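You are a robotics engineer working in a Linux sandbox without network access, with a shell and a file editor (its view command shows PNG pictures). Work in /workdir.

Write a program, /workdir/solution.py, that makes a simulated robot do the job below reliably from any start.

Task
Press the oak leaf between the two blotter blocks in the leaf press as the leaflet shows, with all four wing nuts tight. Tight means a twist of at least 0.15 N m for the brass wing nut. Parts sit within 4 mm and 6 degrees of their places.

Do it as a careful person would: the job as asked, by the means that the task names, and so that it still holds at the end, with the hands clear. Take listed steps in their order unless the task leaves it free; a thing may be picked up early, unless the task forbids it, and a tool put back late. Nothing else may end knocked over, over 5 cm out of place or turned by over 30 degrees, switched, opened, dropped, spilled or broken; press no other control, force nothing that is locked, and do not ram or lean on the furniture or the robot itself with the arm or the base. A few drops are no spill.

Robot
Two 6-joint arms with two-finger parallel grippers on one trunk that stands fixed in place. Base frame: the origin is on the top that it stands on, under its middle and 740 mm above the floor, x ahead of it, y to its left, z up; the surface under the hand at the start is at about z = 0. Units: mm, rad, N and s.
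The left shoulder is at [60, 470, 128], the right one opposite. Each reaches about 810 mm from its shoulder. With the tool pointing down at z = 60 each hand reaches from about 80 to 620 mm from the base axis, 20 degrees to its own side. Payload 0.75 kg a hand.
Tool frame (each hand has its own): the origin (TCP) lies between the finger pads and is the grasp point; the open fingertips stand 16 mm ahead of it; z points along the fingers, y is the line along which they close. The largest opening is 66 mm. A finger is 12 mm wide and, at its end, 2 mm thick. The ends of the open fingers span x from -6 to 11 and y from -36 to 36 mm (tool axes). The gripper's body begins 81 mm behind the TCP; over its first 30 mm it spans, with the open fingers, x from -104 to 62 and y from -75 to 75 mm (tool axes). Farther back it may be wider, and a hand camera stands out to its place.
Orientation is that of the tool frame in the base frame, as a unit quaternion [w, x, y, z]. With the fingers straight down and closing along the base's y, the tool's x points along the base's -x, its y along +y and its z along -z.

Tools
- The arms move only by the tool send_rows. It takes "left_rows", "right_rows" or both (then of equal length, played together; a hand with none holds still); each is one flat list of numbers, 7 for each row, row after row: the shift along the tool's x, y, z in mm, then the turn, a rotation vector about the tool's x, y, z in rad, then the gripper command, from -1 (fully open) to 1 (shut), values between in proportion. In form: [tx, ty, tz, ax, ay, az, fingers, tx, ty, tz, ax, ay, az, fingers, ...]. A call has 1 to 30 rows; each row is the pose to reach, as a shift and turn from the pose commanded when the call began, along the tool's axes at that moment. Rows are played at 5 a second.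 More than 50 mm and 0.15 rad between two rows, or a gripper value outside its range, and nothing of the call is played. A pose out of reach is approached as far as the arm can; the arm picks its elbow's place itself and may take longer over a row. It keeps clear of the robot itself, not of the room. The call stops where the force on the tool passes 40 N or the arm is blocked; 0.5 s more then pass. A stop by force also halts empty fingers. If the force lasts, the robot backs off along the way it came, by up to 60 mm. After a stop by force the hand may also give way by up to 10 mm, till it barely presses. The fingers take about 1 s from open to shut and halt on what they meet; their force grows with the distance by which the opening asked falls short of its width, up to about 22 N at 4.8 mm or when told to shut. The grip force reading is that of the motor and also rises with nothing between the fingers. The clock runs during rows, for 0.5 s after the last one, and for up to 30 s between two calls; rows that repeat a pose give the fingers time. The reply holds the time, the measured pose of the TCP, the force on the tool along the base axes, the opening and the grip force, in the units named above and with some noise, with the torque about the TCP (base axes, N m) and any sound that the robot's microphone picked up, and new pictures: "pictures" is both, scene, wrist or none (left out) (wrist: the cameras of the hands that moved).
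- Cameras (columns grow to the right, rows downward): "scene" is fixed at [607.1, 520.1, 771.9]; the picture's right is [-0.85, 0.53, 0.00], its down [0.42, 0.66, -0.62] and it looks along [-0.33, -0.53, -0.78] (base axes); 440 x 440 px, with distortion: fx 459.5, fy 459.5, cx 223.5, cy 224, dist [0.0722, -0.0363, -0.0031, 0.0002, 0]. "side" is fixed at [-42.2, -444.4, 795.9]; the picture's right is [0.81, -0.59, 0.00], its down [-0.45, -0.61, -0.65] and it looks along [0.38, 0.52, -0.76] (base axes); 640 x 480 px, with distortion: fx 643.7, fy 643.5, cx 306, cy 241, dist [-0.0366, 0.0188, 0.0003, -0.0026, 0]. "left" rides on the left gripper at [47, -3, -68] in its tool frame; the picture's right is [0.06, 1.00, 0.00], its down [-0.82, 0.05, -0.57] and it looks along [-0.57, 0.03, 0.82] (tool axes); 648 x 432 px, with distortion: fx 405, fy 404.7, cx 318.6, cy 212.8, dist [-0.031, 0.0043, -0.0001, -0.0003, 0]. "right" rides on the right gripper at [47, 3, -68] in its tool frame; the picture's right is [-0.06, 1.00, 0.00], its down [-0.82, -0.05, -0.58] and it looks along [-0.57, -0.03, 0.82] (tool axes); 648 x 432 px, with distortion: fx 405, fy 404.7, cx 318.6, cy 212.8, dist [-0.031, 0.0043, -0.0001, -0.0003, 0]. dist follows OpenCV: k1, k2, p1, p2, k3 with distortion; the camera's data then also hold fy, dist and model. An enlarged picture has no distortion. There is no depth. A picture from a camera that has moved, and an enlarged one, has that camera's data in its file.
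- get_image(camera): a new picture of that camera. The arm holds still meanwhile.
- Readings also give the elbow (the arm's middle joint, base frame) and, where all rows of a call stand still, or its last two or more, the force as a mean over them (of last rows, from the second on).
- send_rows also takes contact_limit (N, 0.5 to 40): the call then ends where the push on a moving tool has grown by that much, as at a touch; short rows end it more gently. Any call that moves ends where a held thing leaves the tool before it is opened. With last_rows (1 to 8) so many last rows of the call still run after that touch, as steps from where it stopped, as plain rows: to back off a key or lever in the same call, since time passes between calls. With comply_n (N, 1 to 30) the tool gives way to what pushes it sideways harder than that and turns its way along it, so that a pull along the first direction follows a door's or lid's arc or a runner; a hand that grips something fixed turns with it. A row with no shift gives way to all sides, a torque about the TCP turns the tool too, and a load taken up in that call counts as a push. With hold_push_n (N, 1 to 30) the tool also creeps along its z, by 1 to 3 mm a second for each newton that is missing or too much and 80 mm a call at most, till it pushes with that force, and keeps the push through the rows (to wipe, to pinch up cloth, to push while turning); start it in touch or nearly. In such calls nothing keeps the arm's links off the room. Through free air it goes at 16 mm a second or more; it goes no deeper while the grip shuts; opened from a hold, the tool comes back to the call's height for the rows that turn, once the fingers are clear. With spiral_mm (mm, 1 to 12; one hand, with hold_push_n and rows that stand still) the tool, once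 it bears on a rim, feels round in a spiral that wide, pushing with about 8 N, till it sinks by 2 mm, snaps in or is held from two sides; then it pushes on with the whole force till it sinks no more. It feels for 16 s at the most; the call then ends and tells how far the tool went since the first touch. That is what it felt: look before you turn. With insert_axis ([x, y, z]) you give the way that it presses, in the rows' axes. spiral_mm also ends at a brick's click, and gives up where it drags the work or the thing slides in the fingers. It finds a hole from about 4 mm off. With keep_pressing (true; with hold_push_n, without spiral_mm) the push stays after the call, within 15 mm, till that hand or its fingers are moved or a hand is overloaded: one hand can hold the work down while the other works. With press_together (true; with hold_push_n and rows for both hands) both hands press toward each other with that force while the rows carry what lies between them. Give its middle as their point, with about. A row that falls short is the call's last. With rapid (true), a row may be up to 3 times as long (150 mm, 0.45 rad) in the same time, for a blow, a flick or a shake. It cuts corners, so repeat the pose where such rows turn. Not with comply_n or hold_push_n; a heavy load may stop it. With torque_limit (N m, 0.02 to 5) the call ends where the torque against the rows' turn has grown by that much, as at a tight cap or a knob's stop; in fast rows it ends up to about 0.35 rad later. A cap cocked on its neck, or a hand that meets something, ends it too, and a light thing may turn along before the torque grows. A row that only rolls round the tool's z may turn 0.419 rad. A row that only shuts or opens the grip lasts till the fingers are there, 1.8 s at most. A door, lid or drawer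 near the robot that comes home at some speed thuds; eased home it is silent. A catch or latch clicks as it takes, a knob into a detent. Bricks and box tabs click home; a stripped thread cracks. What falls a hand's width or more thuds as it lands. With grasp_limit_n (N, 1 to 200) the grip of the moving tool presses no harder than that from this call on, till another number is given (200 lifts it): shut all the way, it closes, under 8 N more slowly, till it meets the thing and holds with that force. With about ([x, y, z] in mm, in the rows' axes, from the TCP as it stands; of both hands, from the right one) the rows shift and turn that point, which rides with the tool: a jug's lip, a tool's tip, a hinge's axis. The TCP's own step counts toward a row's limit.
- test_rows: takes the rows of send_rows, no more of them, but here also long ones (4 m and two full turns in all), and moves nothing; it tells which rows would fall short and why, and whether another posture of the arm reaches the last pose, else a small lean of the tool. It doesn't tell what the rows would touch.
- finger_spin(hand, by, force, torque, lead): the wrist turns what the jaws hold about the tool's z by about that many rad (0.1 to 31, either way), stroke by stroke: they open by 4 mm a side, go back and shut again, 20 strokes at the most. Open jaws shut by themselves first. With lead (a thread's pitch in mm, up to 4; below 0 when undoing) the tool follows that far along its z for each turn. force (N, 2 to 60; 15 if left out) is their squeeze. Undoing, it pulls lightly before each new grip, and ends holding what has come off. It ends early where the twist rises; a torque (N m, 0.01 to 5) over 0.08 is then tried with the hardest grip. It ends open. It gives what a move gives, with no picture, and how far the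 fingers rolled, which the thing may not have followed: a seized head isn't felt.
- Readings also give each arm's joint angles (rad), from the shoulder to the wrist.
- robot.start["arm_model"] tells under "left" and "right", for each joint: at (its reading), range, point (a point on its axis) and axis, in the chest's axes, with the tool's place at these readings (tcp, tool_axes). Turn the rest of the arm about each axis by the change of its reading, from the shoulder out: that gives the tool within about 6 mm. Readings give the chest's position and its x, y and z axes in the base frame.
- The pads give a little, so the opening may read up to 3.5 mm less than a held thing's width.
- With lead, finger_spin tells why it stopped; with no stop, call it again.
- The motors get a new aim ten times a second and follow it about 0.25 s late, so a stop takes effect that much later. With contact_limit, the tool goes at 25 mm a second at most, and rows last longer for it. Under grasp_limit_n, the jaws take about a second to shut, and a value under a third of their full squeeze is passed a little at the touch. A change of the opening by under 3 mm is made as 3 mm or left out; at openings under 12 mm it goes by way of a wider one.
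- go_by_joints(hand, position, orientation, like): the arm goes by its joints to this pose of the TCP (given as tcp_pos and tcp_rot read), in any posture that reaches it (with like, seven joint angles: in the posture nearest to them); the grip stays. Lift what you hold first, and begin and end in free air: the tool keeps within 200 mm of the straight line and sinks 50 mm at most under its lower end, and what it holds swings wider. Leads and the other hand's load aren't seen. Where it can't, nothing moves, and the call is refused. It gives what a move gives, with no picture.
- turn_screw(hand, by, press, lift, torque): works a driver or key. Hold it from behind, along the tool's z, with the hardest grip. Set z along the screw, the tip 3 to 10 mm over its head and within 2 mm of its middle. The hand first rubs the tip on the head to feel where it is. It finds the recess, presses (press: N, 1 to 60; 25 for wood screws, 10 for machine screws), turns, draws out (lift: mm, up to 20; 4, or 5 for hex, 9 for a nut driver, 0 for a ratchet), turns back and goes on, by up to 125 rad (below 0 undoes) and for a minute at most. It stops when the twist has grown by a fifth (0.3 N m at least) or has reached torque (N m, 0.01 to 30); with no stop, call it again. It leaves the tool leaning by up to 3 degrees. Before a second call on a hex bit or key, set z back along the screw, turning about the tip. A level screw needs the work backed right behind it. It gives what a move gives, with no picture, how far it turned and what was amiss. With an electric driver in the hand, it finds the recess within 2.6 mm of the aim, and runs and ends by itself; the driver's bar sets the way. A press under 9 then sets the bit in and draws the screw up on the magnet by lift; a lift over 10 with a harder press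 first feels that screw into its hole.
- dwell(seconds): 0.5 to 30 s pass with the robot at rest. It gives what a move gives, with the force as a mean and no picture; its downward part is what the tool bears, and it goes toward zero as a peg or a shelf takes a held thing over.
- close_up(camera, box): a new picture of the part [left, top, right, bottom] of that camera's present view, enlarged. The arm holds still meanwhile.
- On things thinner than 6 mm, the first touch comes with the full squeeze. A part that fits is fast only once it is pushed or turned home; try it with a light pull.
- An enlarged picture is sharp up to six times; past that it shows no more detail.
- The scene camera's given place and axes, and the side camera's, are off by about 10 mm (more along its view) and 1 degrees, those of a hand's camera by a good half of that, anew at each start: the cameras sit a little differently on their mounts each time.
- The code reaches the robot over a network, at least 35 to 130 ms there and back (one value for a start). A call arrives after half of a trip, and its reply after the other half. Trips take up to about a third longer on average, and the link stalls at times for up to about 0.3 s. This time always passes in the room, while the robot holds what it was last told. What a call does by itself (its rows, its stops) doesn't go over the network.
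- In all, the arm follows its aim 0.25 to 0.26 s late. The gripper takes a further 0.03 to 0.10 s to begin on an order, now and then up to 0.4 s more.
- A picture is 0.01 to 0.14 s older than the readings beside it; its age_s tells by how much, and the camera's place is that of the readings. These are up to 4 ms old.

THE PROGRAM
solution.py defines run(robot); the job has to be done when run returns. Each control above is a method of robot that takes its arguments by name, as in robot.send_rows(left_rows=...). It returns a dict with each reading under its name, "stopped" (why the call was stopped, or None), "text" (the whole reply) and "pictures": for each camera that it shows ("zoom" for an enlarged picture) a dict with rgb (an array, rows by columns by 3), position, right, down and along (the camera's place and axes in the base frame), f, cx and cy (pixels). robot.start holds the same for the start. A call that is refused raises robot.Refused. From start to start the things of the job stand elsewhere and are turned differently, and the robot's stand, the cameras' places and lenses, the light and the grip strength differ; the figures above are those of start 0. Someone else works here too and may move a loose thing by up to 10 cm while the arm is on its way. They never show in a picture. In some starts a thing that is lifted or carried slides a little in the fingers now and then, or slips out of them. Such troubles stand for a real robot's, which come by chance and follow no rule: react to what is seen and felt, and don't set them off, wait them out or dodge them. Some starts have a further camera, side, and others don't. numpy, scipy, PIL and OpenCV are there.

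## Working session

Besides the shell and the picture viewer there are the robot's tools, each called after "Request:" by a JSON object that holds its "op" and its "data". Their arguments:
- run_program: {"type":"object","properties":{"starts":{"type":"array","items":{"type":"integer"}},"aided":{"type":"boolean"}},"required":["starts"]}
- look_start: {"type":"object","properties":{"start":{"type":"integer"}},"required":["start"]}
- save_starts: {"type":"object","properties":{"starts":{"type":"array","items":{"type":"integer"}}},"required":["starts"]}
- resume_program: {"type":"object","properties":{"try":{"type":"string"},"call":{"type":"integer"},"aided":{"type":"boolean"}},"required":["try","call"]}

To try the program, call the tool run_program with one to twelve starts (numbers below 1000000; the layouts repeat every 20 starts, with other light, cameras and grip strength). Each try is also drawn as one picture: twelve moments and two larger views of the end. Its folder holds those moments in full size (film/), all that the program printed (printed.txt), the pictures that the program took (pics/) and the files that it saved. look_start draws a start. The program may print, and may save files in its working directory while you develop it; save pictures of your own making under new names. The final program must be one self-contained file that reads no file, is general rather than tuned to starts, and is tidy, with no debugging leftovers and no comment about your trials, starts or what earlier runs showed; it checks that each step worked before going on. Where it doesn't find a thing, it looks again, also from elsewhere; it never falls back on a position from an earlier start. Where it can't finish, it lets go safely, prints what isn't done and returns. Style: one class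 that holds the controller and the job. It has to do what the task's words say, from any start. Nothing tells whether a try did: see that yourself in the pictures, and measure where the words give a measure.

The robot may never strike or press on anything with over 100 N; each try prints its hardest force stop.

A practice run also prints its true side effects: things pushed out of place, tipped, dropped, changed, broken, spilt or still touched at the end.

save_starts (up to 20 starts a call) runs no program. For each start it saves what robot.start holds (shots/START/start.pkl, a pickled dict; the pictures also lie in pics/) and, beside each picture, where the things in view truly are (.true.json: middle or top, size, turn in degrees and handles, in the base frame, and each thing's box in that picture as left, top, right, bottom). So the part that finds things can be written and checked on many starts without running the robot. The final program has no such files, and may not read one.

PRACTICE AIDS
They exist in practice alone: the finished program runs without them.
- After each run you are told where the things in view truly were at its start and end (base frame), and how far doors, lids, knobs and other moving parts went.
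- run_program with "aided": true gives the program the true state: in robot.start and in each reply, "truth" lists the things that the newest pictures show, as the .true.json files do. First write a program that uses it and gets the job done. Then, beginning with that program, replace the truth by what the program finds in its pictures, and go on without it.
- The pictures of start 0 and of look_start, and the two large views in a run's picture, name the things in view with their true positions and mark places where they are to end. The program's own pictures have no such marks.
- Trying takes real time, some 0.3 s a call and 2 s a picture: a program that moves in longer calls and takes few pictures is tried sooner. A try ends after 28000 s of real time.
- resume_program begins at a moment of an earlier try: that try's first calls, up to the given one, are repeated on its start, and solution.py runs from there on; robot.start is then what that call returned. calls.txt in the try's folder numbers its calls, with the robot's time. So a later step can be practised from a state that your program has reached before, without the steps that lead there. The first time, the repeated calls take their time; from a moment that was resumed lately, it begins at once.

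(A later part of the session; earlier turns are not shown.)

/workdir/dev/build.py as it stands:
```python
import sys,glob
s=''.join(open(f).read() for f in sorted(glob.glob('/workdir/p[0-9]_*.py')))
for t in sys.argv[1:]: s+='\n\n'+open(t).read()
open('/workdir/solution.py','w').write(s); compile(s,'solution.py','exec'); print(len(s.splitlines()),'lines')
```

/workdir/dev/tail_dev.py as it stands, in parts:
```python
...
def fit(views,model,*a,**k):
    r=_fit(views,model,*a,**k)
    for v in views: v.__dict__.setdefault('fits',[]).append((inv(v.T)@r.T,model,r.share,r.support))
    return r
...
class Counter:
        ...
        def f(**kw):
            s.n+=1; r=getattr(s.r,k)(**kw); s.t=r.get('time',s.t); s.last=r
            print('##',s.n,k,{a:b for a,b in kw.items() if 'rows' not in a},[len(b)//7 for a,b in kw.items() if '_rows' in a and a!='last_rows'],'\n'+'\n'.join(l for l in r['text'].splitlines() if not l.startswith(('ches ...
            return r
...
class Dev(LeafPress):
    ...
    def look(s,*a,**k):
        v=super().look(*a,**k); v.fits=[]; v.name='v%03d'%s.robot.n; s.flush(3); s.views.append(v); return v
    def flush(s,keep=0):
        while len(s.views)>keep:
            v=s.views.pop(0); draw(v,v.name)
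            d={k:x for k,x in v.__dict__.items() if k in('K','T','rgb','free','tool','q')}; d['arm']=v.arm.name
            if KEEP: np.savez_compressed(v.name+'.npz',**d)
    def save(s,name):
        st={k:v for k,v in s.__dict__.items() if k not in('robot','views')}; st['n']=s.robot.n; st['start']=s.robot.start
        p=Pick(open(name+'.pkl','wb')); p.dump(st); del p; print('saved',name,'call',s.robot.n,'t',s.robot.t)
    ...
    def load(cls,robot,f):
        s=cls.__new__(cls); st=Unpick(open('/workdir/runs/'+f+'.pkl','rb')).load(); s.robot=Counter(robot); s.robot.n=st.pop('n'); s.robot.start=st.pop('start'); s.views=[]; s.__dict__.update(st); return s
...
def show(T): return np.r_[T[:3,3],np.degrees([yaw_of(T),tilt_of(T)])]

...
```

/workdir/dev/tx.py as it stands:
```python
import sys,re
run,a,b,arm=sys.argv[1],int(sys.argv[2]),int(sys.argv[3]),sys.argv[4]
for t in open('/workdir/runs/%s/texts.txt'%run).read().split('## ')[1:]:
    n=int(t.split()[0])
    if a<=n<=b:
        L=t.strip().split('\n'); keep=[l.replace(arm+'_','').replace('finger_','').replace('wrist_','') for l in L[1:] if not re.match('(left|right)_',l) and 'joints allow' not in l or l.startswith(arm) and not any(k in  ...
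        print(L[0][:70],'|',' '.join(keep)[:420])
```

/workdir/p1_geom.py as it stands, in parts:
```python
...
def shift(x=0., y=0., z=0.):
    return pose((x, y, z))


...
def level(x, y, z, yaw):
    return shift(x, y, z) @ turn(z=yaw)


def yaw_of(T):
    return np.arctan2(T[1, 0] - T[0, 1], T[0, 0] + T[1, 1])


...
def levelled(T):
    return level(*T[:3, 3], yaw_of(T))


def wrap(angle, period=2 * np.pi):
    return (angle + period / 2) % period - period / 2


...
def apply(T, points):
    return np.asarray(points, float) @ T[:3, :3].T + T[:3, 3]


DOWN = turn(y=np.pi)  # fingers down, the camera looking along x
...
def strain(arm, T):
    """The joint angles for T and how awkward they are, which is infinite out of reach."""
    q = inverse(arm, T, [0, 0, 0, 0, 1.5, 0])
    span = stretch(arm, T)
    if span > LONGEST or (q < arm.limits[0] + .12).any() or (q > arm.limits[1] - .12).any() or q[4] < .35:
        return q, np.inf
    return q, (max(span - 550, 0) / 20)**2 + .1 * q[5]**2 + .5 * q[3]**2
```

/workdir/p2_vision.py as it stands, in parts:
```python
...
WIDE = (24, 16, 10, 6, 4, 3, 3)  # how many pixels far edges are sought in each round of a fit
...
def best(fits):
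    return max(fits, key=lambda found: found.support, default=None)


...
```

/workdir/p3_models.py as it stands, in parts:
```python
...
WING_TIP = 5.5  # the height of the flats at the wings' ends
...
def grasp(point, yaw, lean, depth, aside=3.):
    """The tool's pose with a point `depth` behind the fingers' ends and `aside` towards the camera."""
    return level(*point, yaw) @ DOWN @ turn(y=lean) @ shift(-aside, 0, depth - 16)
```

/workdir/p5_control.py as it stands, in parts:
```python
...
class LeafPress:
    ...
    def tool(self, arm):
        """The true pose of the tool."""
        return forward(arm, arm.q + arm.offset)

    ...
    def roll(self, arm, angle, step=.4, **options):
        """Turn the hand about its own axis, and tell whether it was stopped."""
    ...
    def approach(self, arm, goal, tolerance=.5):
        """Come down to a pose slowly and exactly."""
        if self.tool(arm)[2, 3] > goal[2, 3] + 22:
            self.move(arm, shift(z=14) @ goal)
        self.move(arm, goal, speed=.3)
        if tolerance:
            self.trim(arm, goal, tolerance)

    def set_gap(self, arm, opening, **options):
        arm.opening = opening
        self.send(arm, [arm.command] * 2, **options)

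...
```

```bash
cd /workdir && cat > dev/tail_a.py <<'E'
def run(robot):
    J=Dev.load(robot,'032_start4/started'); arm=J.right
    stud,tip,nut=J.last
    def st(tag,r=None):
        r=J.robot.last
        print(tag,'t',r['time'],apply(J.tool(arm)@nut.held,[0,0,-10])-tip,'q5 %.2f'%arm.q[5],arm.gap,r['right_finger_force'],r['right_force'],r['right_wrist_torque'],r['stopped'])
    def see():
        v=J.look(arm); f=best(fit([v],nut_model,shift(z=z)@levelled(v.tool@nut.held),[3,3,3,.03,.03,.3],WIDE) for z in (-6,-3,0,3)); print('  see',round(f.share,2),show(f.T)-[*tip+[0,0,10],0,0],round(np.degrees(wrap(yaw_of(f.T)-yaw_of(v.tool@nut.held),np.pi))))
    try:
        see()
        J.set_gap(arm,46,grasp_limit_n=200); st('open'); see()
        for k in range(12):
            J.roll(arm,-np.pi); J.set_gap(arm,33); st('shut'); J.roll(arm,np.pi,.3,torque_limit=.25); st('turn')
            J.set_gap(arm,46); see()
    except Trouble as e: print('TROUBLE',e,J.robot.n)
    finally: J.flush()
E
python3 dev/build.py dev/tail_dev.py dev/tail_a.py; python3 dev/tx.py 032_start4 215 226 right
```

```text
1357 lines
215 send_rows {} [1]  | time: 346.3 tcp_pos: [190.4, 33.4, 96.9] force: [-1.1, -2.1, -1.9] torque: [0.12, -0.08, 0.01] gap: 35.1 force: 13.1
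216 send_rows {} [2]  | time: 347.2 tcp_pos: [190.4, 33.4, 97.0] force: [-1.2, -1.7, -2.1] torque: [0.09, -0.09, 0.04] gap: 35.1 force: 13.0
217 send_rows {} [1]  | time: 348.0 tcp_pos: [190.8, 34.4, 97.4] force: [1.6, 4.4, 0.6] torque: [-0.29, 0.14, 0.0] gap: 35.1 force: 12.7
218 send_rows {} [2]  | time: 349.0 tcp_pos: [190.8, 34.5, 97.4] force: [1.6, 4.4, 0.7] torque: [-0.25, 0.17, 0.03] gap: 35.1 force: 13.0
219 send_rows {} [1]  | time: 350.0 tcp_pos: [190.7, 34.5, 97.4] force: [1.6, 6.8, 1.7] torque: [-0.22, -0.02, 0.01] gap: 35.1 force: 12.5
220 send_rows {} [2]  | time: 350.9 tcp_pos: [190.7, 34.5, 97.4] force: [0.8, 6.3, 2.2] torque: [-0.19, 0.0, -0.03] gap: 35.1 force: 12.3
221 send_rows {} [1]  | time: 351.7 tcp_pos: [190.0, 33.8, 97.3] force: [-1.7, -2.7, -2.3] torque: [0.29, -0.2, 0.02] gap: 35.1 force: 12.8
222 send_rows {} [2]  | time: 352.7 tcp_pos: [189.8, 33.5, 97.4] force: [-1.1, -6.4, -3.9] torque: [0.25, -0.16, -0.03] gap: 35.1 force: 13.0
223 send_rows {} [1]  | time: 353.5 tcp_pos: [189.9, 33.7, 97.8] force: [-3.1, -11.8, -3.3] torque: [0.15, -0.08, 0.02] gap: 35.1 force: 12.2
224 send_rows {} [2]  | time: 354.4 tcp_pos: [190.1, 33.9, 98.2] force: [-3.4, -10.6, -2.9] torque: [0.13, -0.08, -0.02] gap: 35.1 force: 12.8
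225 send_rows {} [3]  | time: 355.7 tcp_pos: [190.7, 34.4, 93.5] force: [1.5, 6.1, 10.7] torque: [-0.34, 0.15, 0.03] gap: 35.4 force: 14.2
226 send_rows {} [18]  | time: 359.9 tcp_pos: [189.9, 34.7, 91.7] force: [1.0, 2.6, 7.3] torque: [-0.37, 0.12, 0.06] gap: 35.1 force: 12.2
```

Request:
{"op": "resume_program", "data": {"try": "032_start4", "call": 226}}

```text
start 4: the program ran to its end; ended at 373 s after 10 calls; force stops 0; side effects: press nut is still touched; picture: runs/034_start4/film.png
truly, at the start (base frame, mm): leaf press base middle [297.0, 29.0, 40.0], turned 25.0 degrees; blotter block middle [210.0, 220.0, 26.0], turned -90.0 degrees; blotter block middle [390.0, 220.0, 26.0], turned -90.0 degrees; orange oak leaf middle [300.0, 225.0, 22.0], turned -90.0 degrees; press top plate middle [230.0, -255.0, 43.0], turned -90.0 degrees; brass wing nut middle [335.0, -215.0, 20.0], turned -90.0 degrees; brass wing nut middle [405.0, -215.0, 20.0], turned -90.0 degrees; brass wing nut middle [335.0, -295.0, 20.0], turned -90.0 degrees; brass wing nut middle [405.0, -295.0, 20.0], turned -90.0 degrees; press parts board middle [305.0, -15.0, 11.0], turned -90.0 degrees; leaf press leaflet middle [561.0, 4.0, 133.0], turned -89.0 degrees
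truly, at the end (base frame, mm): leaf press base middle [297.0, 29.0, 40.0], turned 25.0 degrees; press top plate middle [296.0, 30.0, 72.0], turned -155.0 degrees; brass wing nut middle [335.0, -215.0, 20.0], turned -90.0 degrees; brass wing nut middle [405.0, -215.0, 20.0], turned -90.0 degrees; brass wing nut middle [335.0, -295.0, 20.0], turned -90.0 degrees; brass wing nut middle [200.0, 26.0, 78.0], turned 17.0 degrees; press parts board middle [305.0, -15.0, 11.0], turned -90.0 degrees; striped runner middle [341.0, 479.0, 15.0], its own corners [[341.0, 455.0, 1.0], [194.0, 528.0, 25.0], [211.0, 397.0, 1.0], [498.0, 447.0, 1.0]], 25% lying open; leaf press leaflet middle [561.0, 4.0, 133.0], turned -89.0 degrees
  see 0.9 [-1.74  0.75 -1.73 15.94  0.48] 0
open t 361.4 [-1.64  0.48 -7.79] q5 2.59 45.2 0.0 [-0.5, -6.0, 0.5] [0.29, -0.06, 0.0] None
  see 0.9 [-1.35  0.77 -1.85 15.89  0.63] 0
shut t 365.2 [-0.86 -2.7  -9.96] q5 -0.54 33.6 5.9 [-0.3, -4.6, 0.0] [0.2, -0.15, 0.01] None
turn t 368.0 [ -1.96  -0.04 -10.86] q5 2.59 33.6 5.6 [2.9, 4.2, 3.6] [-0.3, 0.17, 0.05] None
  see 0.92 [-1.67 -0.68 -2.4  16.55  0.56] 1
TROUBLE the right arm was stopped: stopped in row 2 (right hand): the held thing left the tool; the commanded pose is now the measured one 236
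```

```bash
cd /workdir
cat > dev/tail_a.py <<'E'
def run(robot):
    J=Dev.load(robot,'032_start4/started'); arm=J.right
    stud,tip,nut=J.last
    N=[J.tool(arm)@nut.held]
    def st(tag,r=None):
        r=J.robot.last
        print(tag,'t',r['time'],apply(inv(J.tool(arm)),apply(N[0],[0,0,WING_TIP])),'q5 %.2f'%arm.q[5],arm.gap,r['right_finger_force'],r['right_force'],r['right_wrist_torque'][2],r['stopped'])
    def see():
        v=J.look(arm); g=level(*N[0][:3,3],yaw_of(v.tool@DOWN)+np.pi/2)
        f=best(fit([v],nut_model,shift(z=z)@g,[3,3,3,.03,.03,.3],WIDE) for z in (-3,0,3)); N[0]=levelled(f.T)
        print('  see',round(f.share,2),show(f.T)-[*tip+[0,0,10],0,0],round(np.degrees(wrap(yaw_of(f.T)-yaw_of(g),np.pi))),'in tool',apply(inv(v.tool),apply(f.T,[0,0,WING_TIP])))
    def centre():
        T=N[0]; g=min((grasp(apply(T,(0,0,WING_TIP)),yaw_of(T)+a,0,7,0) for a in (np.pi/2,-np.pi/2)),key=lambda g:abs(strain(arm,g)[0][5]-arm.q[5]))
        J.approach(arm,g,.6)
    try:
        J.set_gap(arm,46,grasp_limit_n=200); see()
        J.roll(arm,-np.pi); see(); centre(); see()
        J.set_gap(arm,31); J.roll(arm,1.6-arm.q[5],.3,torque_limit=.15); st('turn')
        for k in range(14):
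            J.set_gap(arm,46); J.roll(arm,-np.pi); see()
            if k%3==2: centre()
            J.set_gap(arm,31); s=J.roll(arm,np.pi,.3,torque_limit=.15); st('turn')
            if s: break
        J.last=stud,tip,nut,N[0]
        J.save('seated')
    except Trouble as e: print('TROUBLE',e,J.robot.n)
    finally: J.flush()
E
python3 dev/build.py dev/tail_dev.py dev/tail_a.py
```

```text
1368 lines
```

Request:
{"op": "resume_program", "data": {"try": "032_start4", "call": 226}}

```text
start 4: the program ran to its end; ended at 494 s after 92 calls; force stops 0; side effects: press nut is still touched; picture: runs/035_start4/film.png
truly, at the start (base frame, mm): leaf press base middle [297.0, 29.0, 40.0], turned 25.0 degrees; blotter block middle [210.0, 220.0, 26.0], turned -90.0 degrees; blotter block middle [390.0, 220.0, 26.0], turned -90.0 degrees; orange oak leaf middle [300.0, 225.0, 22.0], turned -90.0 degrees; press top plate middle [230.0, -255.0, 43.0], turned -90.0 degrees; brass wing nut middle [335.0, -215.0, 20.0], turned -90.0 degrees; brass wing nut middle [405.0, -215.0, 20.0], turned -90.0 degrees; brass wing nut middle [335.0, -295.0, 20.0], turned -90.0 degrees; brass wing nut middle [405.0, -295.0, 20.0], turned -90.0 degrees; press parts board middle [305.0, -15.0, 11.0], turned -90.0 degrees; leaf press leaflet middle [561.0, 4.0, 133.0], turned -89.0 degrees
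truly, at the end (base frame, mm): leaf press base middle [297.0, 29.0, 40.0], turned 25.0 degrees; press top plate middle [295.0, 30.0, 74.0], turned -155.0 degrees; brass wing nut middle [335.0, -215.0, 20.0], turned -90.0 degrees; brass wing nut middle [405.0, -215.0, 20.0], turned -90.0 degrees; brass wing nut middle [335.0, -295.0, 20.0], turned -90.0 degrees; brass wing nut middle [199.0, 26.0, 71.0], turned 83.0 degrees; press parts board middle [305.0, -15.0, 11.0], turned -90.0 degrees; striped runner middle [341.0, 479.0, 15.0], its own corners [[341.0, 455.0, 1.0], [194.0, 528.0, 25.0], [211.0, 397.0, 1.0], [498.0, 447.0, 1.0]], 25% lying open; leaf press leaflet middle [561.0, 4.0, 133.0], turned -89.0 degrees
92 [  -0.88   -1.84   -1.81 -163.64    1.01] 1 in tool [ 1.01 -1.09  0.6 ]
  see 0.96 [  -0.79   -1.75   -2.06 -163.95    1.1 ] 0 in tool [0.26 0.24 9.17]
turn t 370.4 [-1.31 -0.38  9.38] q5 1.59 34.8 24.7 [-0.9, -2.0, -0.6] 0.02 None
  see 0.96 [   0.05   -1.52   -2.24 -106.92    0.91] 1 in tool [ 1.59 -1.02  8.99]
turn t 378.9 [-1.01  0.97  9.09] q5 1.59 34.8 25.1 [-1.6, -6.0, -0.7] 0.0 None
  see 0.95 [  -0.47   -2.43   -2.71 -106.65    0.84] 1 in tool [0.78 0.39 9.95]
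turn t 387.0 [-1.18  0.06  9.65] q5 1.59 34.8 25.4 [-2.8, -8.2, -0.6] 0.03 None
  see 0.95 [  -0.27   -2.49   -3.28 -106.      0.81] 1 in tool [ 0.92  0.98 10.9 ]
turn t 397.5 [-1.95  0.27 10.03] q5 1.57 34.8 25.4 [-1.7, -5.1, -1.1] 0.03 None
  see 0.97 [  -0.28   -2.43   -3.57 -105.03    0.85] 1 in tool [ 0.18  0.23 11.33]
turn t 405.7 [-2.01 -0.06 11.22] q5 1.57 34.8 24.8 [-0.3, 0.2, -0.8] 0.02 None
  see 0.97 [  -0.35   -2.48   -4.13 -104.48    0.84] 2 in tool [ 0.19  0.3  11.98]
turn t 413.4 [-1.89  0.39 11.5 ] q5 1.56 34.8 24.3 [0.0, 0.9, 0.0] 0.07 None
  see 0.98 [  -0.29   -2.7    -4.78 -103.75    0.97] 3 in tool [ 1.08  0.4  11.62]
turn t 424.3 [-1.7   0.01  9.5 ] q5 1.53 34.8 24.8 [0.4, 3.1, 0.0] 0.03 None
  see 0.98 [  -0.17   -2.65   -4.97 -102.93    0.99] 1 in tool [1.43 0.1  9.8 ]
turn t 432.9 [-1.09  0.14  9.6 ] q5 1.53 34.8 24.9 [-2.5, -9.2, -0.7] 0.02 None
  see 0.97 [  -0.35   -2.71   -5.64 -102.38    0.97] 2 in tool [ 0.55  0.15 10.57]
turn t 441.0 [-1.75 -0.2  10.35] q5 1.53 34.8 24.5 [0.9, 1.5, -0.3] 0.03 None
  see 0.96 [  -0.37   -2.31   -6.05 -101.63    0.91] 2 in tool [ 0.93 -0.15 10.88]
turn t 452.3 [-1.72  0.38  6.88] q5 1.48 35.1 20.0 [-1.0, -2.6, 0.0] 0.03 None
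  see 0.95 [  -0.19   -2.52   -6.58 -100.95    0.98] 1 in tool [1.02 0.38 8.12]
turn t 460.2 [-1.57 -0.37  7.79] q5 1.48 34.8 24.2 [-0.2, 0.1, -0.4] 0.03 None
  see 0.99 [  -0.03   -2.43   -6.95 -100.2     1.05] 2 in tool [0.85 0.55 9.16]
turn t 467.9 [-2.04  0.01  7.67] q5 1.49 34.8 24.8 [-1.5, -3.5, -0.2] 0.05 None
  see 0.98 [ -0.27  -2.12  -7.46 -99.62   0.92] 2 in tool [1.19 0.25 8.7 ]
turn t 478.6 [-2.06  0.88  8.83] q5 1.46 34.8 25.0 [-0.2, 1.5, -0.1] 0.02 None
  see 0.97 [ -0.22  -3.06  -8.17 -98.95   1.05] 1 in tool [1.16 1.29 9.38]
turn t 486.6 [-1.2   0.41  8.63] q5 1.45 34.8 24.7 [-2.9, -12.3, -0.8] 0.06 None
  see 0.96 [ -0.26  -3.7   -8.61 -97.95   0.94] 2 in tool [ 1.02  1.96 11.41]
turn t 494.3 [-1.94 -1.81 11.13] q5 1.46 34.8 25.0 [0.7, 3.6, -1.2] 0.03 None
saved seated call 318 t 494.3
```

```bash
cd /workdir && ls && wc -l p*.py dev/*.py
```

```text
dev
p1_geom.py
p2_vision.py
p3_models.py
p4_space.py
p5_control.py
p6_job.py
p7_nuts.py
pics
runs
shots
solution.py
start0
   157 p1_geom.py
   265 p2_vision.py
   148 p3_models.py
    23 p4_space.py
   290 p5_control.py
   205 p6_job.py
   196 p7_nuts.py
    14 dev/an1.py
    20 dev/an2.py
    30 dev/an3.py
    27 dev/an4.py
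    53 dev/an5.py
    20 dev/an6.py
    32 dev/an7.py
    30 dev/an8.py
     9 dev/an9.py
    33 dev/base0.py
     4 dev/build.py
    25 dev/kin.py
    23 dev/lib.py
    13 dev/mont.py
   224 dev/p5_old.py
    61 dev/p6_old.py
    13 dev/t1.py
    12 dev/t2.py
    16 dev/t3.py
    48 dev/t4.py
     4 dev/t5.py
     8 dev/t6.py
    14 dev/t7.py
    27 dev/tail_a.py
    21 dev/tail_ctl.py
    53 dev/tail_dev.py
     7 dev/tx.py
   101 dev/vis0.py
  2226 total
```

```bash
cd /workdir && cat p1_geom.py p2_vision.py
```

```text
"""Press the oak leaf between two blotters in the leaf press and tighten its four wing nuts.

All poses are 4 x 4 matrices in the base frame, in mm and rad. The readings of the arms are off
by degrees, so the program first calibrates each arm and its camera on the press base. Every
part is then located by fitting its edges to pictures of the hand cameras.
"""
from copy import copy
from functools import lru_cache
from itertools import product
from types import SimpleNamespace

import cv2
import numpy as np
from numpy.linalg import inv, norm
from scipy.optimize import least_squares
from scipy.spatial.transform import Rotation

# ---------------------------------------------------------------------------------- poses


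def pose(position=(0, 0, 0), rotation=np.eye(3)):
    T = np.eye(4)
    T[:3, :3], T[:3, 3] = rotation, position
    return T


def shift(x=0., y=0., z=0.):
    return pose((x, y, z))


def turn(x=0., y=0., z=0.):
    return pose(rotation=cv2.Rodrigues(np.array([x, y, z], float))[0])


def twist(six):
    """The pose with this shift and rotation vector."""
    return shift(*six[:3]) @ turn(*six[3:])


def untwist(T):
    return np.r_[T[:3, 3], Rotation.from_matrix(T[:3, :3]).as_rotvec()]


def level(x, y, z, yaw):
    return shift(x, y, z) @ turn(z=yaw)


def yaw_of(T):
    return np.arctan2(T[1, 0] - T[0, 1], T[0, 0] + T[1, 1])


def tilt_of(T):
    return np.arccos(np.clip(T[2, 2], -1, 1))


def levelled(T):
    return level(*T[:3, 3], yaw_of(T))


def wrap(angle, period=2 * np.pi):
    return (angle + period / 2) % period - period / 2


def same_way(T, like):
    """The pose of a thing with two like ends, the way round that is closest to `like`."""
    return T if T[:3, 0] @ like[:3, 0] > 0 else T @ FLIP


def apply(T, points):
    return np.asarray(points, float) @ T[:3, :3].T + T[:3, 3]


DOWN = turn(y=np.pi)  # fingers down, the camera looking along x
FLIP = turn(z=np.pi)

# ----------------------------------------------------------------------------- kinematics

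JOINTS = [0, 1, 3, 4, 5, 6]  # the entries of a reading that are real joints
ROLL = np.eye(6)[5]
LONGEST = 594.  # from the shoulder to the wrist
OPEN, SHUT = 67., -1.  # openings to ask of the fingers


def make_arm(name, start):
    """An arm's geometry with all joints at zero, and its state."""
    model = start["arm_model"][name]
    at, points, axes, limits = (np.array(model[key], float)[JOINTS]
                                for key in ("at", "point", "axis", "range"))
    T, home_points, signs = shift(*np.round(start["chest position"])), [], []
    for angle, point, axis in zip(at, points, axes):
        home_points.append(apply(T, point))
        signs.append(np.sign((T[:3, :3] @ axis).sum()))
        T = T @ shift(*point) @ turn(*-angle * axis / norm(axis)) @ shift(*-point)
    _, shoulder, elbow, _, wrist, _ = home_points
    return SimpleNamespace(
        name=name, side=np.sign(shoulder[1]), sign=np.array(signs), limits=limits.T,
        shoulder=shoulder, upper=(elbow - shoulder) * [1, 0, 1], fore=norm(wrist - elbow),
        hand=norm(apply(T, model["tcp"]) - wrist),
        q=at, command=at, offset=np.zeros(6), opening=OPEN, gap=66.,
        load=None, parked=False)


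def forward(arm, q):
    a = q * arm.sign
    return (shift(*arm.shoulder) @ turn(z=a[0]) @ turn(y=a[1]) @ shift(*arm.upper) @ turn(y=a[2])
            @ shift(z=arm.fore) @ turn(z=a[3]) @ turn(y=a[4]) @ turn(z=a[5]) @ shift(z=arm.hand))


def stretch(arm, T):
    """The distance from the shoulder to the wrist with the tool at T."""
    return norm(T[:3, 3] - arm.hand * T[:3, 2] - arm.shoulder)


def inverse(arm, T, like, longest=np.inf):
    """The joint angles that reach T, or come closest to it, with the wrist posture of `like`."""
    d, upper = T[:3, 3] - arm.hand * T[:3, 2] - arm.shoulder, norm(arm.upper)
    span = np.clip(norm(d), 50, min(upper + arm.fore - 1e-3, longest))
    heading, lean = np.arctan2(d[1], d[0]), np.arctan2(norm(d[:2]), d[2])
    upper_lean = (lean - np.arccos((span**2 + upper**2 - arm.fore**2) / (2 * span * upper))
                  - np.arctan2(arm.upper[0], arm.upper[2]))
    fore_lean = lean + np.arccos((span**2 + arm.fore**2 - upper**2) / (2 * span * arm.fore))
    W = turn(y=-fore_lean) @ turn(z=-heading) @ T
    options = [arm.sign * [heading, upper_lean, fore_lean - upper_lean,
                           np.arctan2(s * W[1, 2], s * W[0, 2]), s * np.arccos(min(W[2, 2], 1)),
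                           np.arctan2(s * W[2, 1], -s * W[2, 0])] for s in (1, -1)]
    return min(options, key=lambda q: norm((q - like)[3:5]))


def route(arm, q, goals, speed=1.):
    """Joint angles, a row apart, along straight lines from q through these poses."""
    path = []
    for goal in goals:
        end, origin = inverse(arm, goal, q, LONGEST + 2), forward(arm, q)[:3, 3]
        rows = max(norm(goal[:3, 3] - origin) / 28, abs(end - q).max() / .1) / speed
        for share in (1 - np.cos(np.linspace(0, np.pi, int(rows) + 3)[1:])) / 2:
            between = q + share * (end - q)
            T = pose(origin + share * (goal[:3, 3] - origin), forward(arm, between)[:3, :3])
            path.append(inverse(arm, T, between, LONGEST + 2))
        q = end
    return path


def droop(arm, q):
    """How far each joint rests from its command: the middle and half the width of the dead band."""
    lever = (apply(turn(y=q[1]), arm.upper)[0] + arm.fore * np.sin(q[1] + q[2]) - 450) / 100
    weight = arm.load.weight if arm.load else 0
    return (np.array([0, -17 - 3.8 * lever - 4 * weight, -8.5 - 2.3 * weight, 0, 0, 0]) / 1000,
            np.array([2.5, 13.5 + 3.5 * lever, 7, 3, 3, 2.5]) / 1000)


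def strain(arm, T):
    """The joint angles for T and how awkward they are, which is infinite out of reach."""
    q = inverse(arm, T, [0, 0, 0, 0, 1.5, 0])
    span = stretch(arm, T)
    if span > LONGEST or (q < arm.limits[0] + .12).any() or (q > arm.limits[1] - .12).any() or q[4] < .35:
        return q, np.inf
    return q, (max(span - 550, 0) / 20)**2 + .1 * q[5]**2 + .5 * q[3]**2

# --------------------------------------------------------------------------------- vision
# A model maps the camera's place, in the part's frame, to groups of edge samples. A sample is a
# point and its tangent. A group also says what its edges look like: a "step" towards the inside,
# "any" step or a dark "line", in which mix of brightness, redness and yellowness, and how strong.

WIDE = (24, 16, 10, 6, 4, 3, 3)  # how many pixels far edges are sought in each round of a fit


def make_view(picture):
    """A picture without distortion, as brightness, redness and yellowness."""
    K = np.array([[picture["f"], 0, picture["cx"]],
                  [0, picture.get("fy", picture["f"]), picture["cy"]], [0, 0, 1]])
    rgb = picture["rgb"]
    if "dist" in picture:
        maps = cv2.initUndistortRectifyMap(K, np.array(picture["dist"], float), None, K,
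                                           rgb.shape[1::-1], cv2.CV_32FC1)
        rgb = cv2.remap(rgb, *maps, cv2.INTER_CUBIC, borderMode=cv2.BORDER_REPLICATE)
    axes = np.transpose([picture["right"], picture["down"], picture["along"]])
    log = np.log(cv2.GaussianBlur(rgb.astype(np.float32), (0, 0), .7) + 10)
    return SimpleNamespace(
        K=K, T=pose(picture["position"], Rotation.from_matrix(axes).as_matrix()), rgb=rgb,
        tones=np.dstack([log.mean(2), log[..., 0] - log[..., 1], log[..., 1] - log[..., 2]]),
        free=np.ones(rgb.shape[:2], np.uint8))


def project(view, points):
    seen = apply(inv(view.T), points)
    return seen[..., :2] / np.maximum(seen[..., 2:], 1) * np.diag(view.K)[:2] + view.K[:2, 2]


def on_plane(view, pixel, z):
    """Where the ray of this pixel comes down to the height z."""
    ray = view.T[:3, :3] @ inv(view.K) @ [*pixel, 1]
    return view.T[:3, 3] + ray * (z - view.T[2, 3]) / ray[2]


def sample(image, pixels):
    return cv2.remap(image, pixels.astype(np.float32), None, cv2.INTER_LINEAR,
                     borderMode=cv2.BORDER_REPLICATE)


def visible(view, pixels):
    return cv2.remap(view.free, pixels.astype(np.float32), None, cv2.INTER_NEAREST) > 0


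def hide(view, *bodies):
    """The view without what the convex hulls of these sets of points cover."""
    view = copy(view)
    view.free = view.free.copy()
    for points in bodies:
        hull = cv2.convexHull(project(view, points).clip(-5000, 5000).round().astype(np.int32))
        cv2.fillConvexPoly(view.free, hull, 0)
        cv2.polylines(view.free, [hull], True, 0, 7)
    return view


def along(corners, step, closed=True):
    """Edge samples along a polygon."""
    corners = np.asarray(corners, float)
    corners = np.vstack([corners, corners[:1]]) if closed else corners
    sides = np.diff(corners, axis=0)
    lengths = norm(sides, axis=1) + 1e-9
    ends = np.cumsum(lengths)
    count = max(1, round(ends[-1] / step))
    s = (np.arange(count) + .5) * ends[-1] / count
    k = np.searchsorted(ends, s)
    tangents = sides[k] / lengths[k, None]
    return np.hstack([corners[k + 1] - (ends[k] - s)[:, None] * tangents, tangents])


def rectangle(a, b, z=0.):
    return np.array([[a, b, z], [-a, b, z], [-a, -b, z], [a, -b, z]], float)


def circle(radius, z, centre=(0, 0), count=20):
    angles = np.arange(count) * 2 * np.pi / count
    return np.c_[centre[0] + radius * np.cos(angles), centre[1] + radius * np.sin(angles),
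                 np.full(count, z)]


def silhouette(solids, eye, step):
    """Edge samples around a union of convex solids, each given by its corners."""
    ahead = np.vstack(solids).mean(0) - eye
    ahead /= norm(ahead)
    right = np.cross(ahead, np.eye(3)[np.argmin(abs(ahead))])
    axes = np.array([right, np.cross(ahead, right), ahead * norm(right)]).T

    def flatten(points):
        seen = (points - eye) @ axes
        return 1000 * seen[:, :2] / seen[:, 2:]

    rims = [solid[cv2.convexHull(flatten(solid).astype(np.float32), clockwise=True,
                                 returnPoints=False)[:, 0]] for solid in solids]
    edges = []
    for rim in rims:
        samples = along(rim, step)
        for other in rims:
            if other is not rim:
                corners = flatten(other)
                sides = np.roll(corners, -1, 0) - corners
                d = flatten(samples[:, :3])[:, None] - corners
                outside = (sides[:, 0] * d[..., 1] - sides[:, 1] * d[..., 0]) / norm(sides, axis=1)
                samples = samples[outside.max(1) > 1]
        edges.append(samples)
    return np.vstack(edges)


def find_edges(view, T, model, reach):
    """Rows of a model point, the pixel where its edge shows, the edge's normal and a weight."""
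    found = []
    steps = np.arange(-reach - 3, reach + 4.)
    for samples, kind, mix, strength in model(apply(inv(T), view.T[:3, 3])):
        if not len(samples):
            continue
        pixels = project(view, apply(T, samples[:, :3]))
        tangents = project(view, apply(T, samples[:, :3] + .1 * samples[:, 3:])) - pixels
        tangents /= norm(tangents, axis=1, keepdims=True) + 1e-12
        normals = tangents[:, ::-1] * [1, -1]
        grid = pixels[:, None] + steps[:, None] * normals[:, None]
        tones = sum(sample(view.tones, grid + k * tangents[:, None]) for k in (-1, 0, 1)) / 3
        bias, tones = .75 * (tones[:, 4:-2, 0] - tones[:, 2:-4, 0]) * (kind != "line"), tones * mix
        if kind == "line":
            score = ((tones[:, 6:] + tones[:, :-6]) / 2 - tones[:, 3:-3]).sum(2)
        else:
            rise = tones[:, 4:-2] - tones[:, 2:-4]
            score = rise.sum(2) if kind == "step" else norm(rise, axis=2)
        free = visible(view, grid)
        free = free[:, 1:-5] & free[:, 5:-1]
        peak = (score[:, 1:-1] >= score[:, 2:]) & (score[:, 1:-1] >= score[:, :-2]) & free[:, 1:-1]
        rating = np.where(peak, score[:, 1:-1], 0) * np.exp(-.5 * (steps[4:-4] / reach)**2)
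        i, j = np.arange(len(samples)), 1 + rating.argmax(1)
        before, height, after = score[i, j - 1], score[i, j], score[i, j + 1]
        bend = np.minimum(before - 2 * height + after, -1e-9)
        offset = steps[3 + j] + bias[i, j] + np.clip((before - after) / 2 / bend, -.5, .5)
        weight = np.clip(height / strength - .3, 0, 1) * peak[i, j - 1]
        rows = np.c_[samples[:, :3], pixels + offset[:, None] * normals, normals, weight]
        found.append(rows[free[:, reach]])
    return np.vstack(found)


def fit(views, model, guess, spread, reaches=(16, 10, 6, 4, 3, 3), begin=None):
    """Fit a model's edges to the views. `spread` is how unsure the guess is, along its axes."""
    T, prior = guess if begin is None else begin, 1 / np.square(spread)
    for reach in reaches:
        edges = [find_edges(view, T, model, reach) for view in views]

        def misses(T):
            return np.concatenate([((project(view, apply(T, rows[:, :3])) - rows[:, 3:5])
                                    * rows[:, 5:7]).sum(1) for view, rows in zip(views, edges)])

        strength = np.concatenate([rows[:, 7] for rows in edges])
        miss, step, away = misses(T), np.zeros(6), untwist(inv(guess) @ T)
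        J = np.transpose([(misses(T @ twist(d)) - miss) / d.sum()
                          for d in np.diag([1e-2] * 3 + [1e-4] * 3)])
        for scale in np.maximum(reach / np.array([1.5, 3, 5, 5]), .6):
            weight = strength / (1 + ((miss + J @ step) / scale)**2)**2 / scale**2
            information = (J.T * weight) @ J
            step = -np.linalg.solve(information + np.diag(prior), J.T @ (weight * miss) + prior * away)
        T = T @ twist(step)
    support = strength[abs(misses(T)) < 1.3].sum()
    return SimpleNamespace(T=T, support=support, share=support / max(len(miss), 1),
                           information=information)


def best(fits):
    return max(fits, key=lambda found: found.support, default=None)


def from_above(view, z, xs, ys):
    """The view's tones on a level grid at the height z, and where they are usable."""
    X, Y = np.meshgrid(xs, ys)
    points = np.dstack([X, Y, np.full_like(X, z)])
    pixels = project(view, points)
    free = cv2.erode(visible(view, pixels).astype(np.uint8), np.ones((5, 5))) > 0
    free &= norm(points[..., :2] - view.T[:2, 3], axis=2) < 2.2 * (view.T[2, 3] - z)
    pixel_size = norm(points.mean((0, 1)) - view.T[:3, 3]) / view.K[0, 0]
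    tones = cv2.GaussianBlur(view.tones, (0, 0), max(.4 * (xs[1] - xs[0]) / pixel_size, .3))
    return cv2.GaussianBlur(sample(tones, pixels), (0, 0), .7), free


def edge_maps(tones, free, kind, mix, strength, slack):
    """How well an edge shows within `slack` cells of every cell, for 24 directions."""
    dy, dx = np.gradient(tones * np.float32(mix), axis=(0, 1))
    maps = []
    for angle in np.arange(24, dtype=np.float32) * np.float32(np.pi / 12):
        c, s = np.cos(angle), np.sin(angle)
        rise, cross = c * dx + s * dy, c * dy - s * dx
        if kind == "line":
            gy, gx = np.gradient(rise.sum(2))
            score = 6 * (c * gx + s * gy) - 4 * abs(c * gy - s * gx)
        elif kind == "step":
            score = 2 * (rise.sum(2) - abs(cross.sum(2)))
        else:
            score = 2 * (norm(rise, axis=2) - norm(cross, axis=2))
        score = cv2.dilate(np.clip(score / strength, 0, 1) * free, np.ones((2 * slack + 1,) * 2))
        maps.append(cv2.GaussianBlur(np.where(free, score, .3).astype(np.float32), (0, 0), slack))
    return np.array(maps)


def vote(maps, samples, cell, margin):
    """How well level edge samples show when they are shifted to each cell within the margin."""
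    places = (samples[:, :2] / cell).round().astype(int).clip(-margin, margin) + margin
    bins = (np.arctan2(samples[:, 3], -samples[:, 4]) * 12 / np.pi).round().astype(int) % 24
    rows, columns = np.array(maps.shape[1:]) - 2 * margin
    return sum(maps[k, j:j + rows, i:i + columns] for (i, j), k in zip(places, bins))


def candidates(view, model, z, count, period=np.pi):
    """The level poses at the height z at which a flat model's edges show best."""
    xs, ys, margin = np.arange(40, 580, 1.5), np.arange(-480, 500, 1.5), 45
    tones, free = from_above(view, z, xs, ys)
    if not free.any():
        return []
    xs, ys, crop = xs[free.any(0)], ys[free.any(1)], np.ix_(free.any(1), free.any(0))
    yaws, votes = np.arange(0, period, np.pi / 36), 0
    for samples, *look in model(np.array([0, 0, 1e4])):
        samples = samples[abs(samples[:, 2]) < 10].reshape(-1, 3)
        if len(samples):
            maps = np.pad(edge_maps(tones[crop], free[crop], *look, 2)[:, ::2, ::2],
                          [(0, 0), (margin, margin), (margin, margin)], constant_values=.3)
            votes += np.array([vote(maps, apply(turn(z=yaw), samples).reshape(-1, 6), 3, margin)
                               for yaw in yaws])
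    poses = []
    for _ in range(count):
        k, j, i = np.unravel_index(votes.argmax(), votes.shape)
        poses.append(level(xs[2 * i], ys[2 * j], z, yaws[k]))
        votes[abs(wrap(yaws - yaws[k], period)) < .3, max(j - 6, 0):j + 7, max(i - 6, 0):i + 7] = 0
    return poses


def spots(view, z):
    """The places at the height z where something small and coloured shows, the clearest first."""
    xs, ys = np.arange(40, 580, 1.5), np.arange(-480, 500, 1.5)
    tones, free = from_above(view, z, xs, ys)
    dy, dx = np.gradient(tones * np.float32([.3, .5, 1]), axis=(0, 1))
    weight = free / ((dx**2 + dy**2).sum(2) + .05**2)
    xx, yy, xy = (cv2.GaussianBlur((a * b).sum(2) * weight, (0, 0), 6)
                  for a, b in ((dx, dx), (dy, dy), (dx, dy)))
    score = xx + yy - np.hypot(xx - yy, 2 * xy)
    j, i = np.nonzero((score == cv2.dilate(score, np.ones((21, 21)))) & (score > .08))
    return [np.array([xs[i[k]], ys[j[k]], z]) for k in np.argsort(-score[j, i])]


def solid_candidates(view, model, point, poses, reach, count):
    """Those of the poses, moved sideways by up to `reach`, at which a small model shows best."""
    cell, margin = .6, 60
    steps = cell * np.arange(-round(reach / cell) - margin, round(reach / cell) + margin + 1)
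    eye = view.T[:3, 3]
    tones, free = from_above(view, point[2], point[0] + steps, point[1] + steps)
    maps, rated = edge_maps(tones, free, *model(eye)[0][1:], 1), []
    for T in poses:
        samples = model(apply(inv(T), eye))[0][0]
        rays = apply(T, [samples[:, :3], samples[:, :3] + samples[:, 3:]]) - eye
        here, ahead = eye - point + rays * (point[2] - eye[2]) / rays[..., 2:]
        votes = vote(maps, np.c_[here, ahead - here], cell, margin) / len(samples)
        j, i = np.unravel_index(votes.argmax(), votes.shape)
        rated.append((votes.max(), shift(steps[margin + i], steps[margin + j]) @ T))
    return sorted(rated, key=lambda pair: -pair[0])[:count]


def whitener(found, floor):
    """The matrix that scales the error of a fitted pose to standard deviations."""
    covariance = 9 * inv(found.information + 1e-4 * np.eye(6)) + np.diag(np.square(floor))
    return inv(np.linalg.cholesky(covariance))
```

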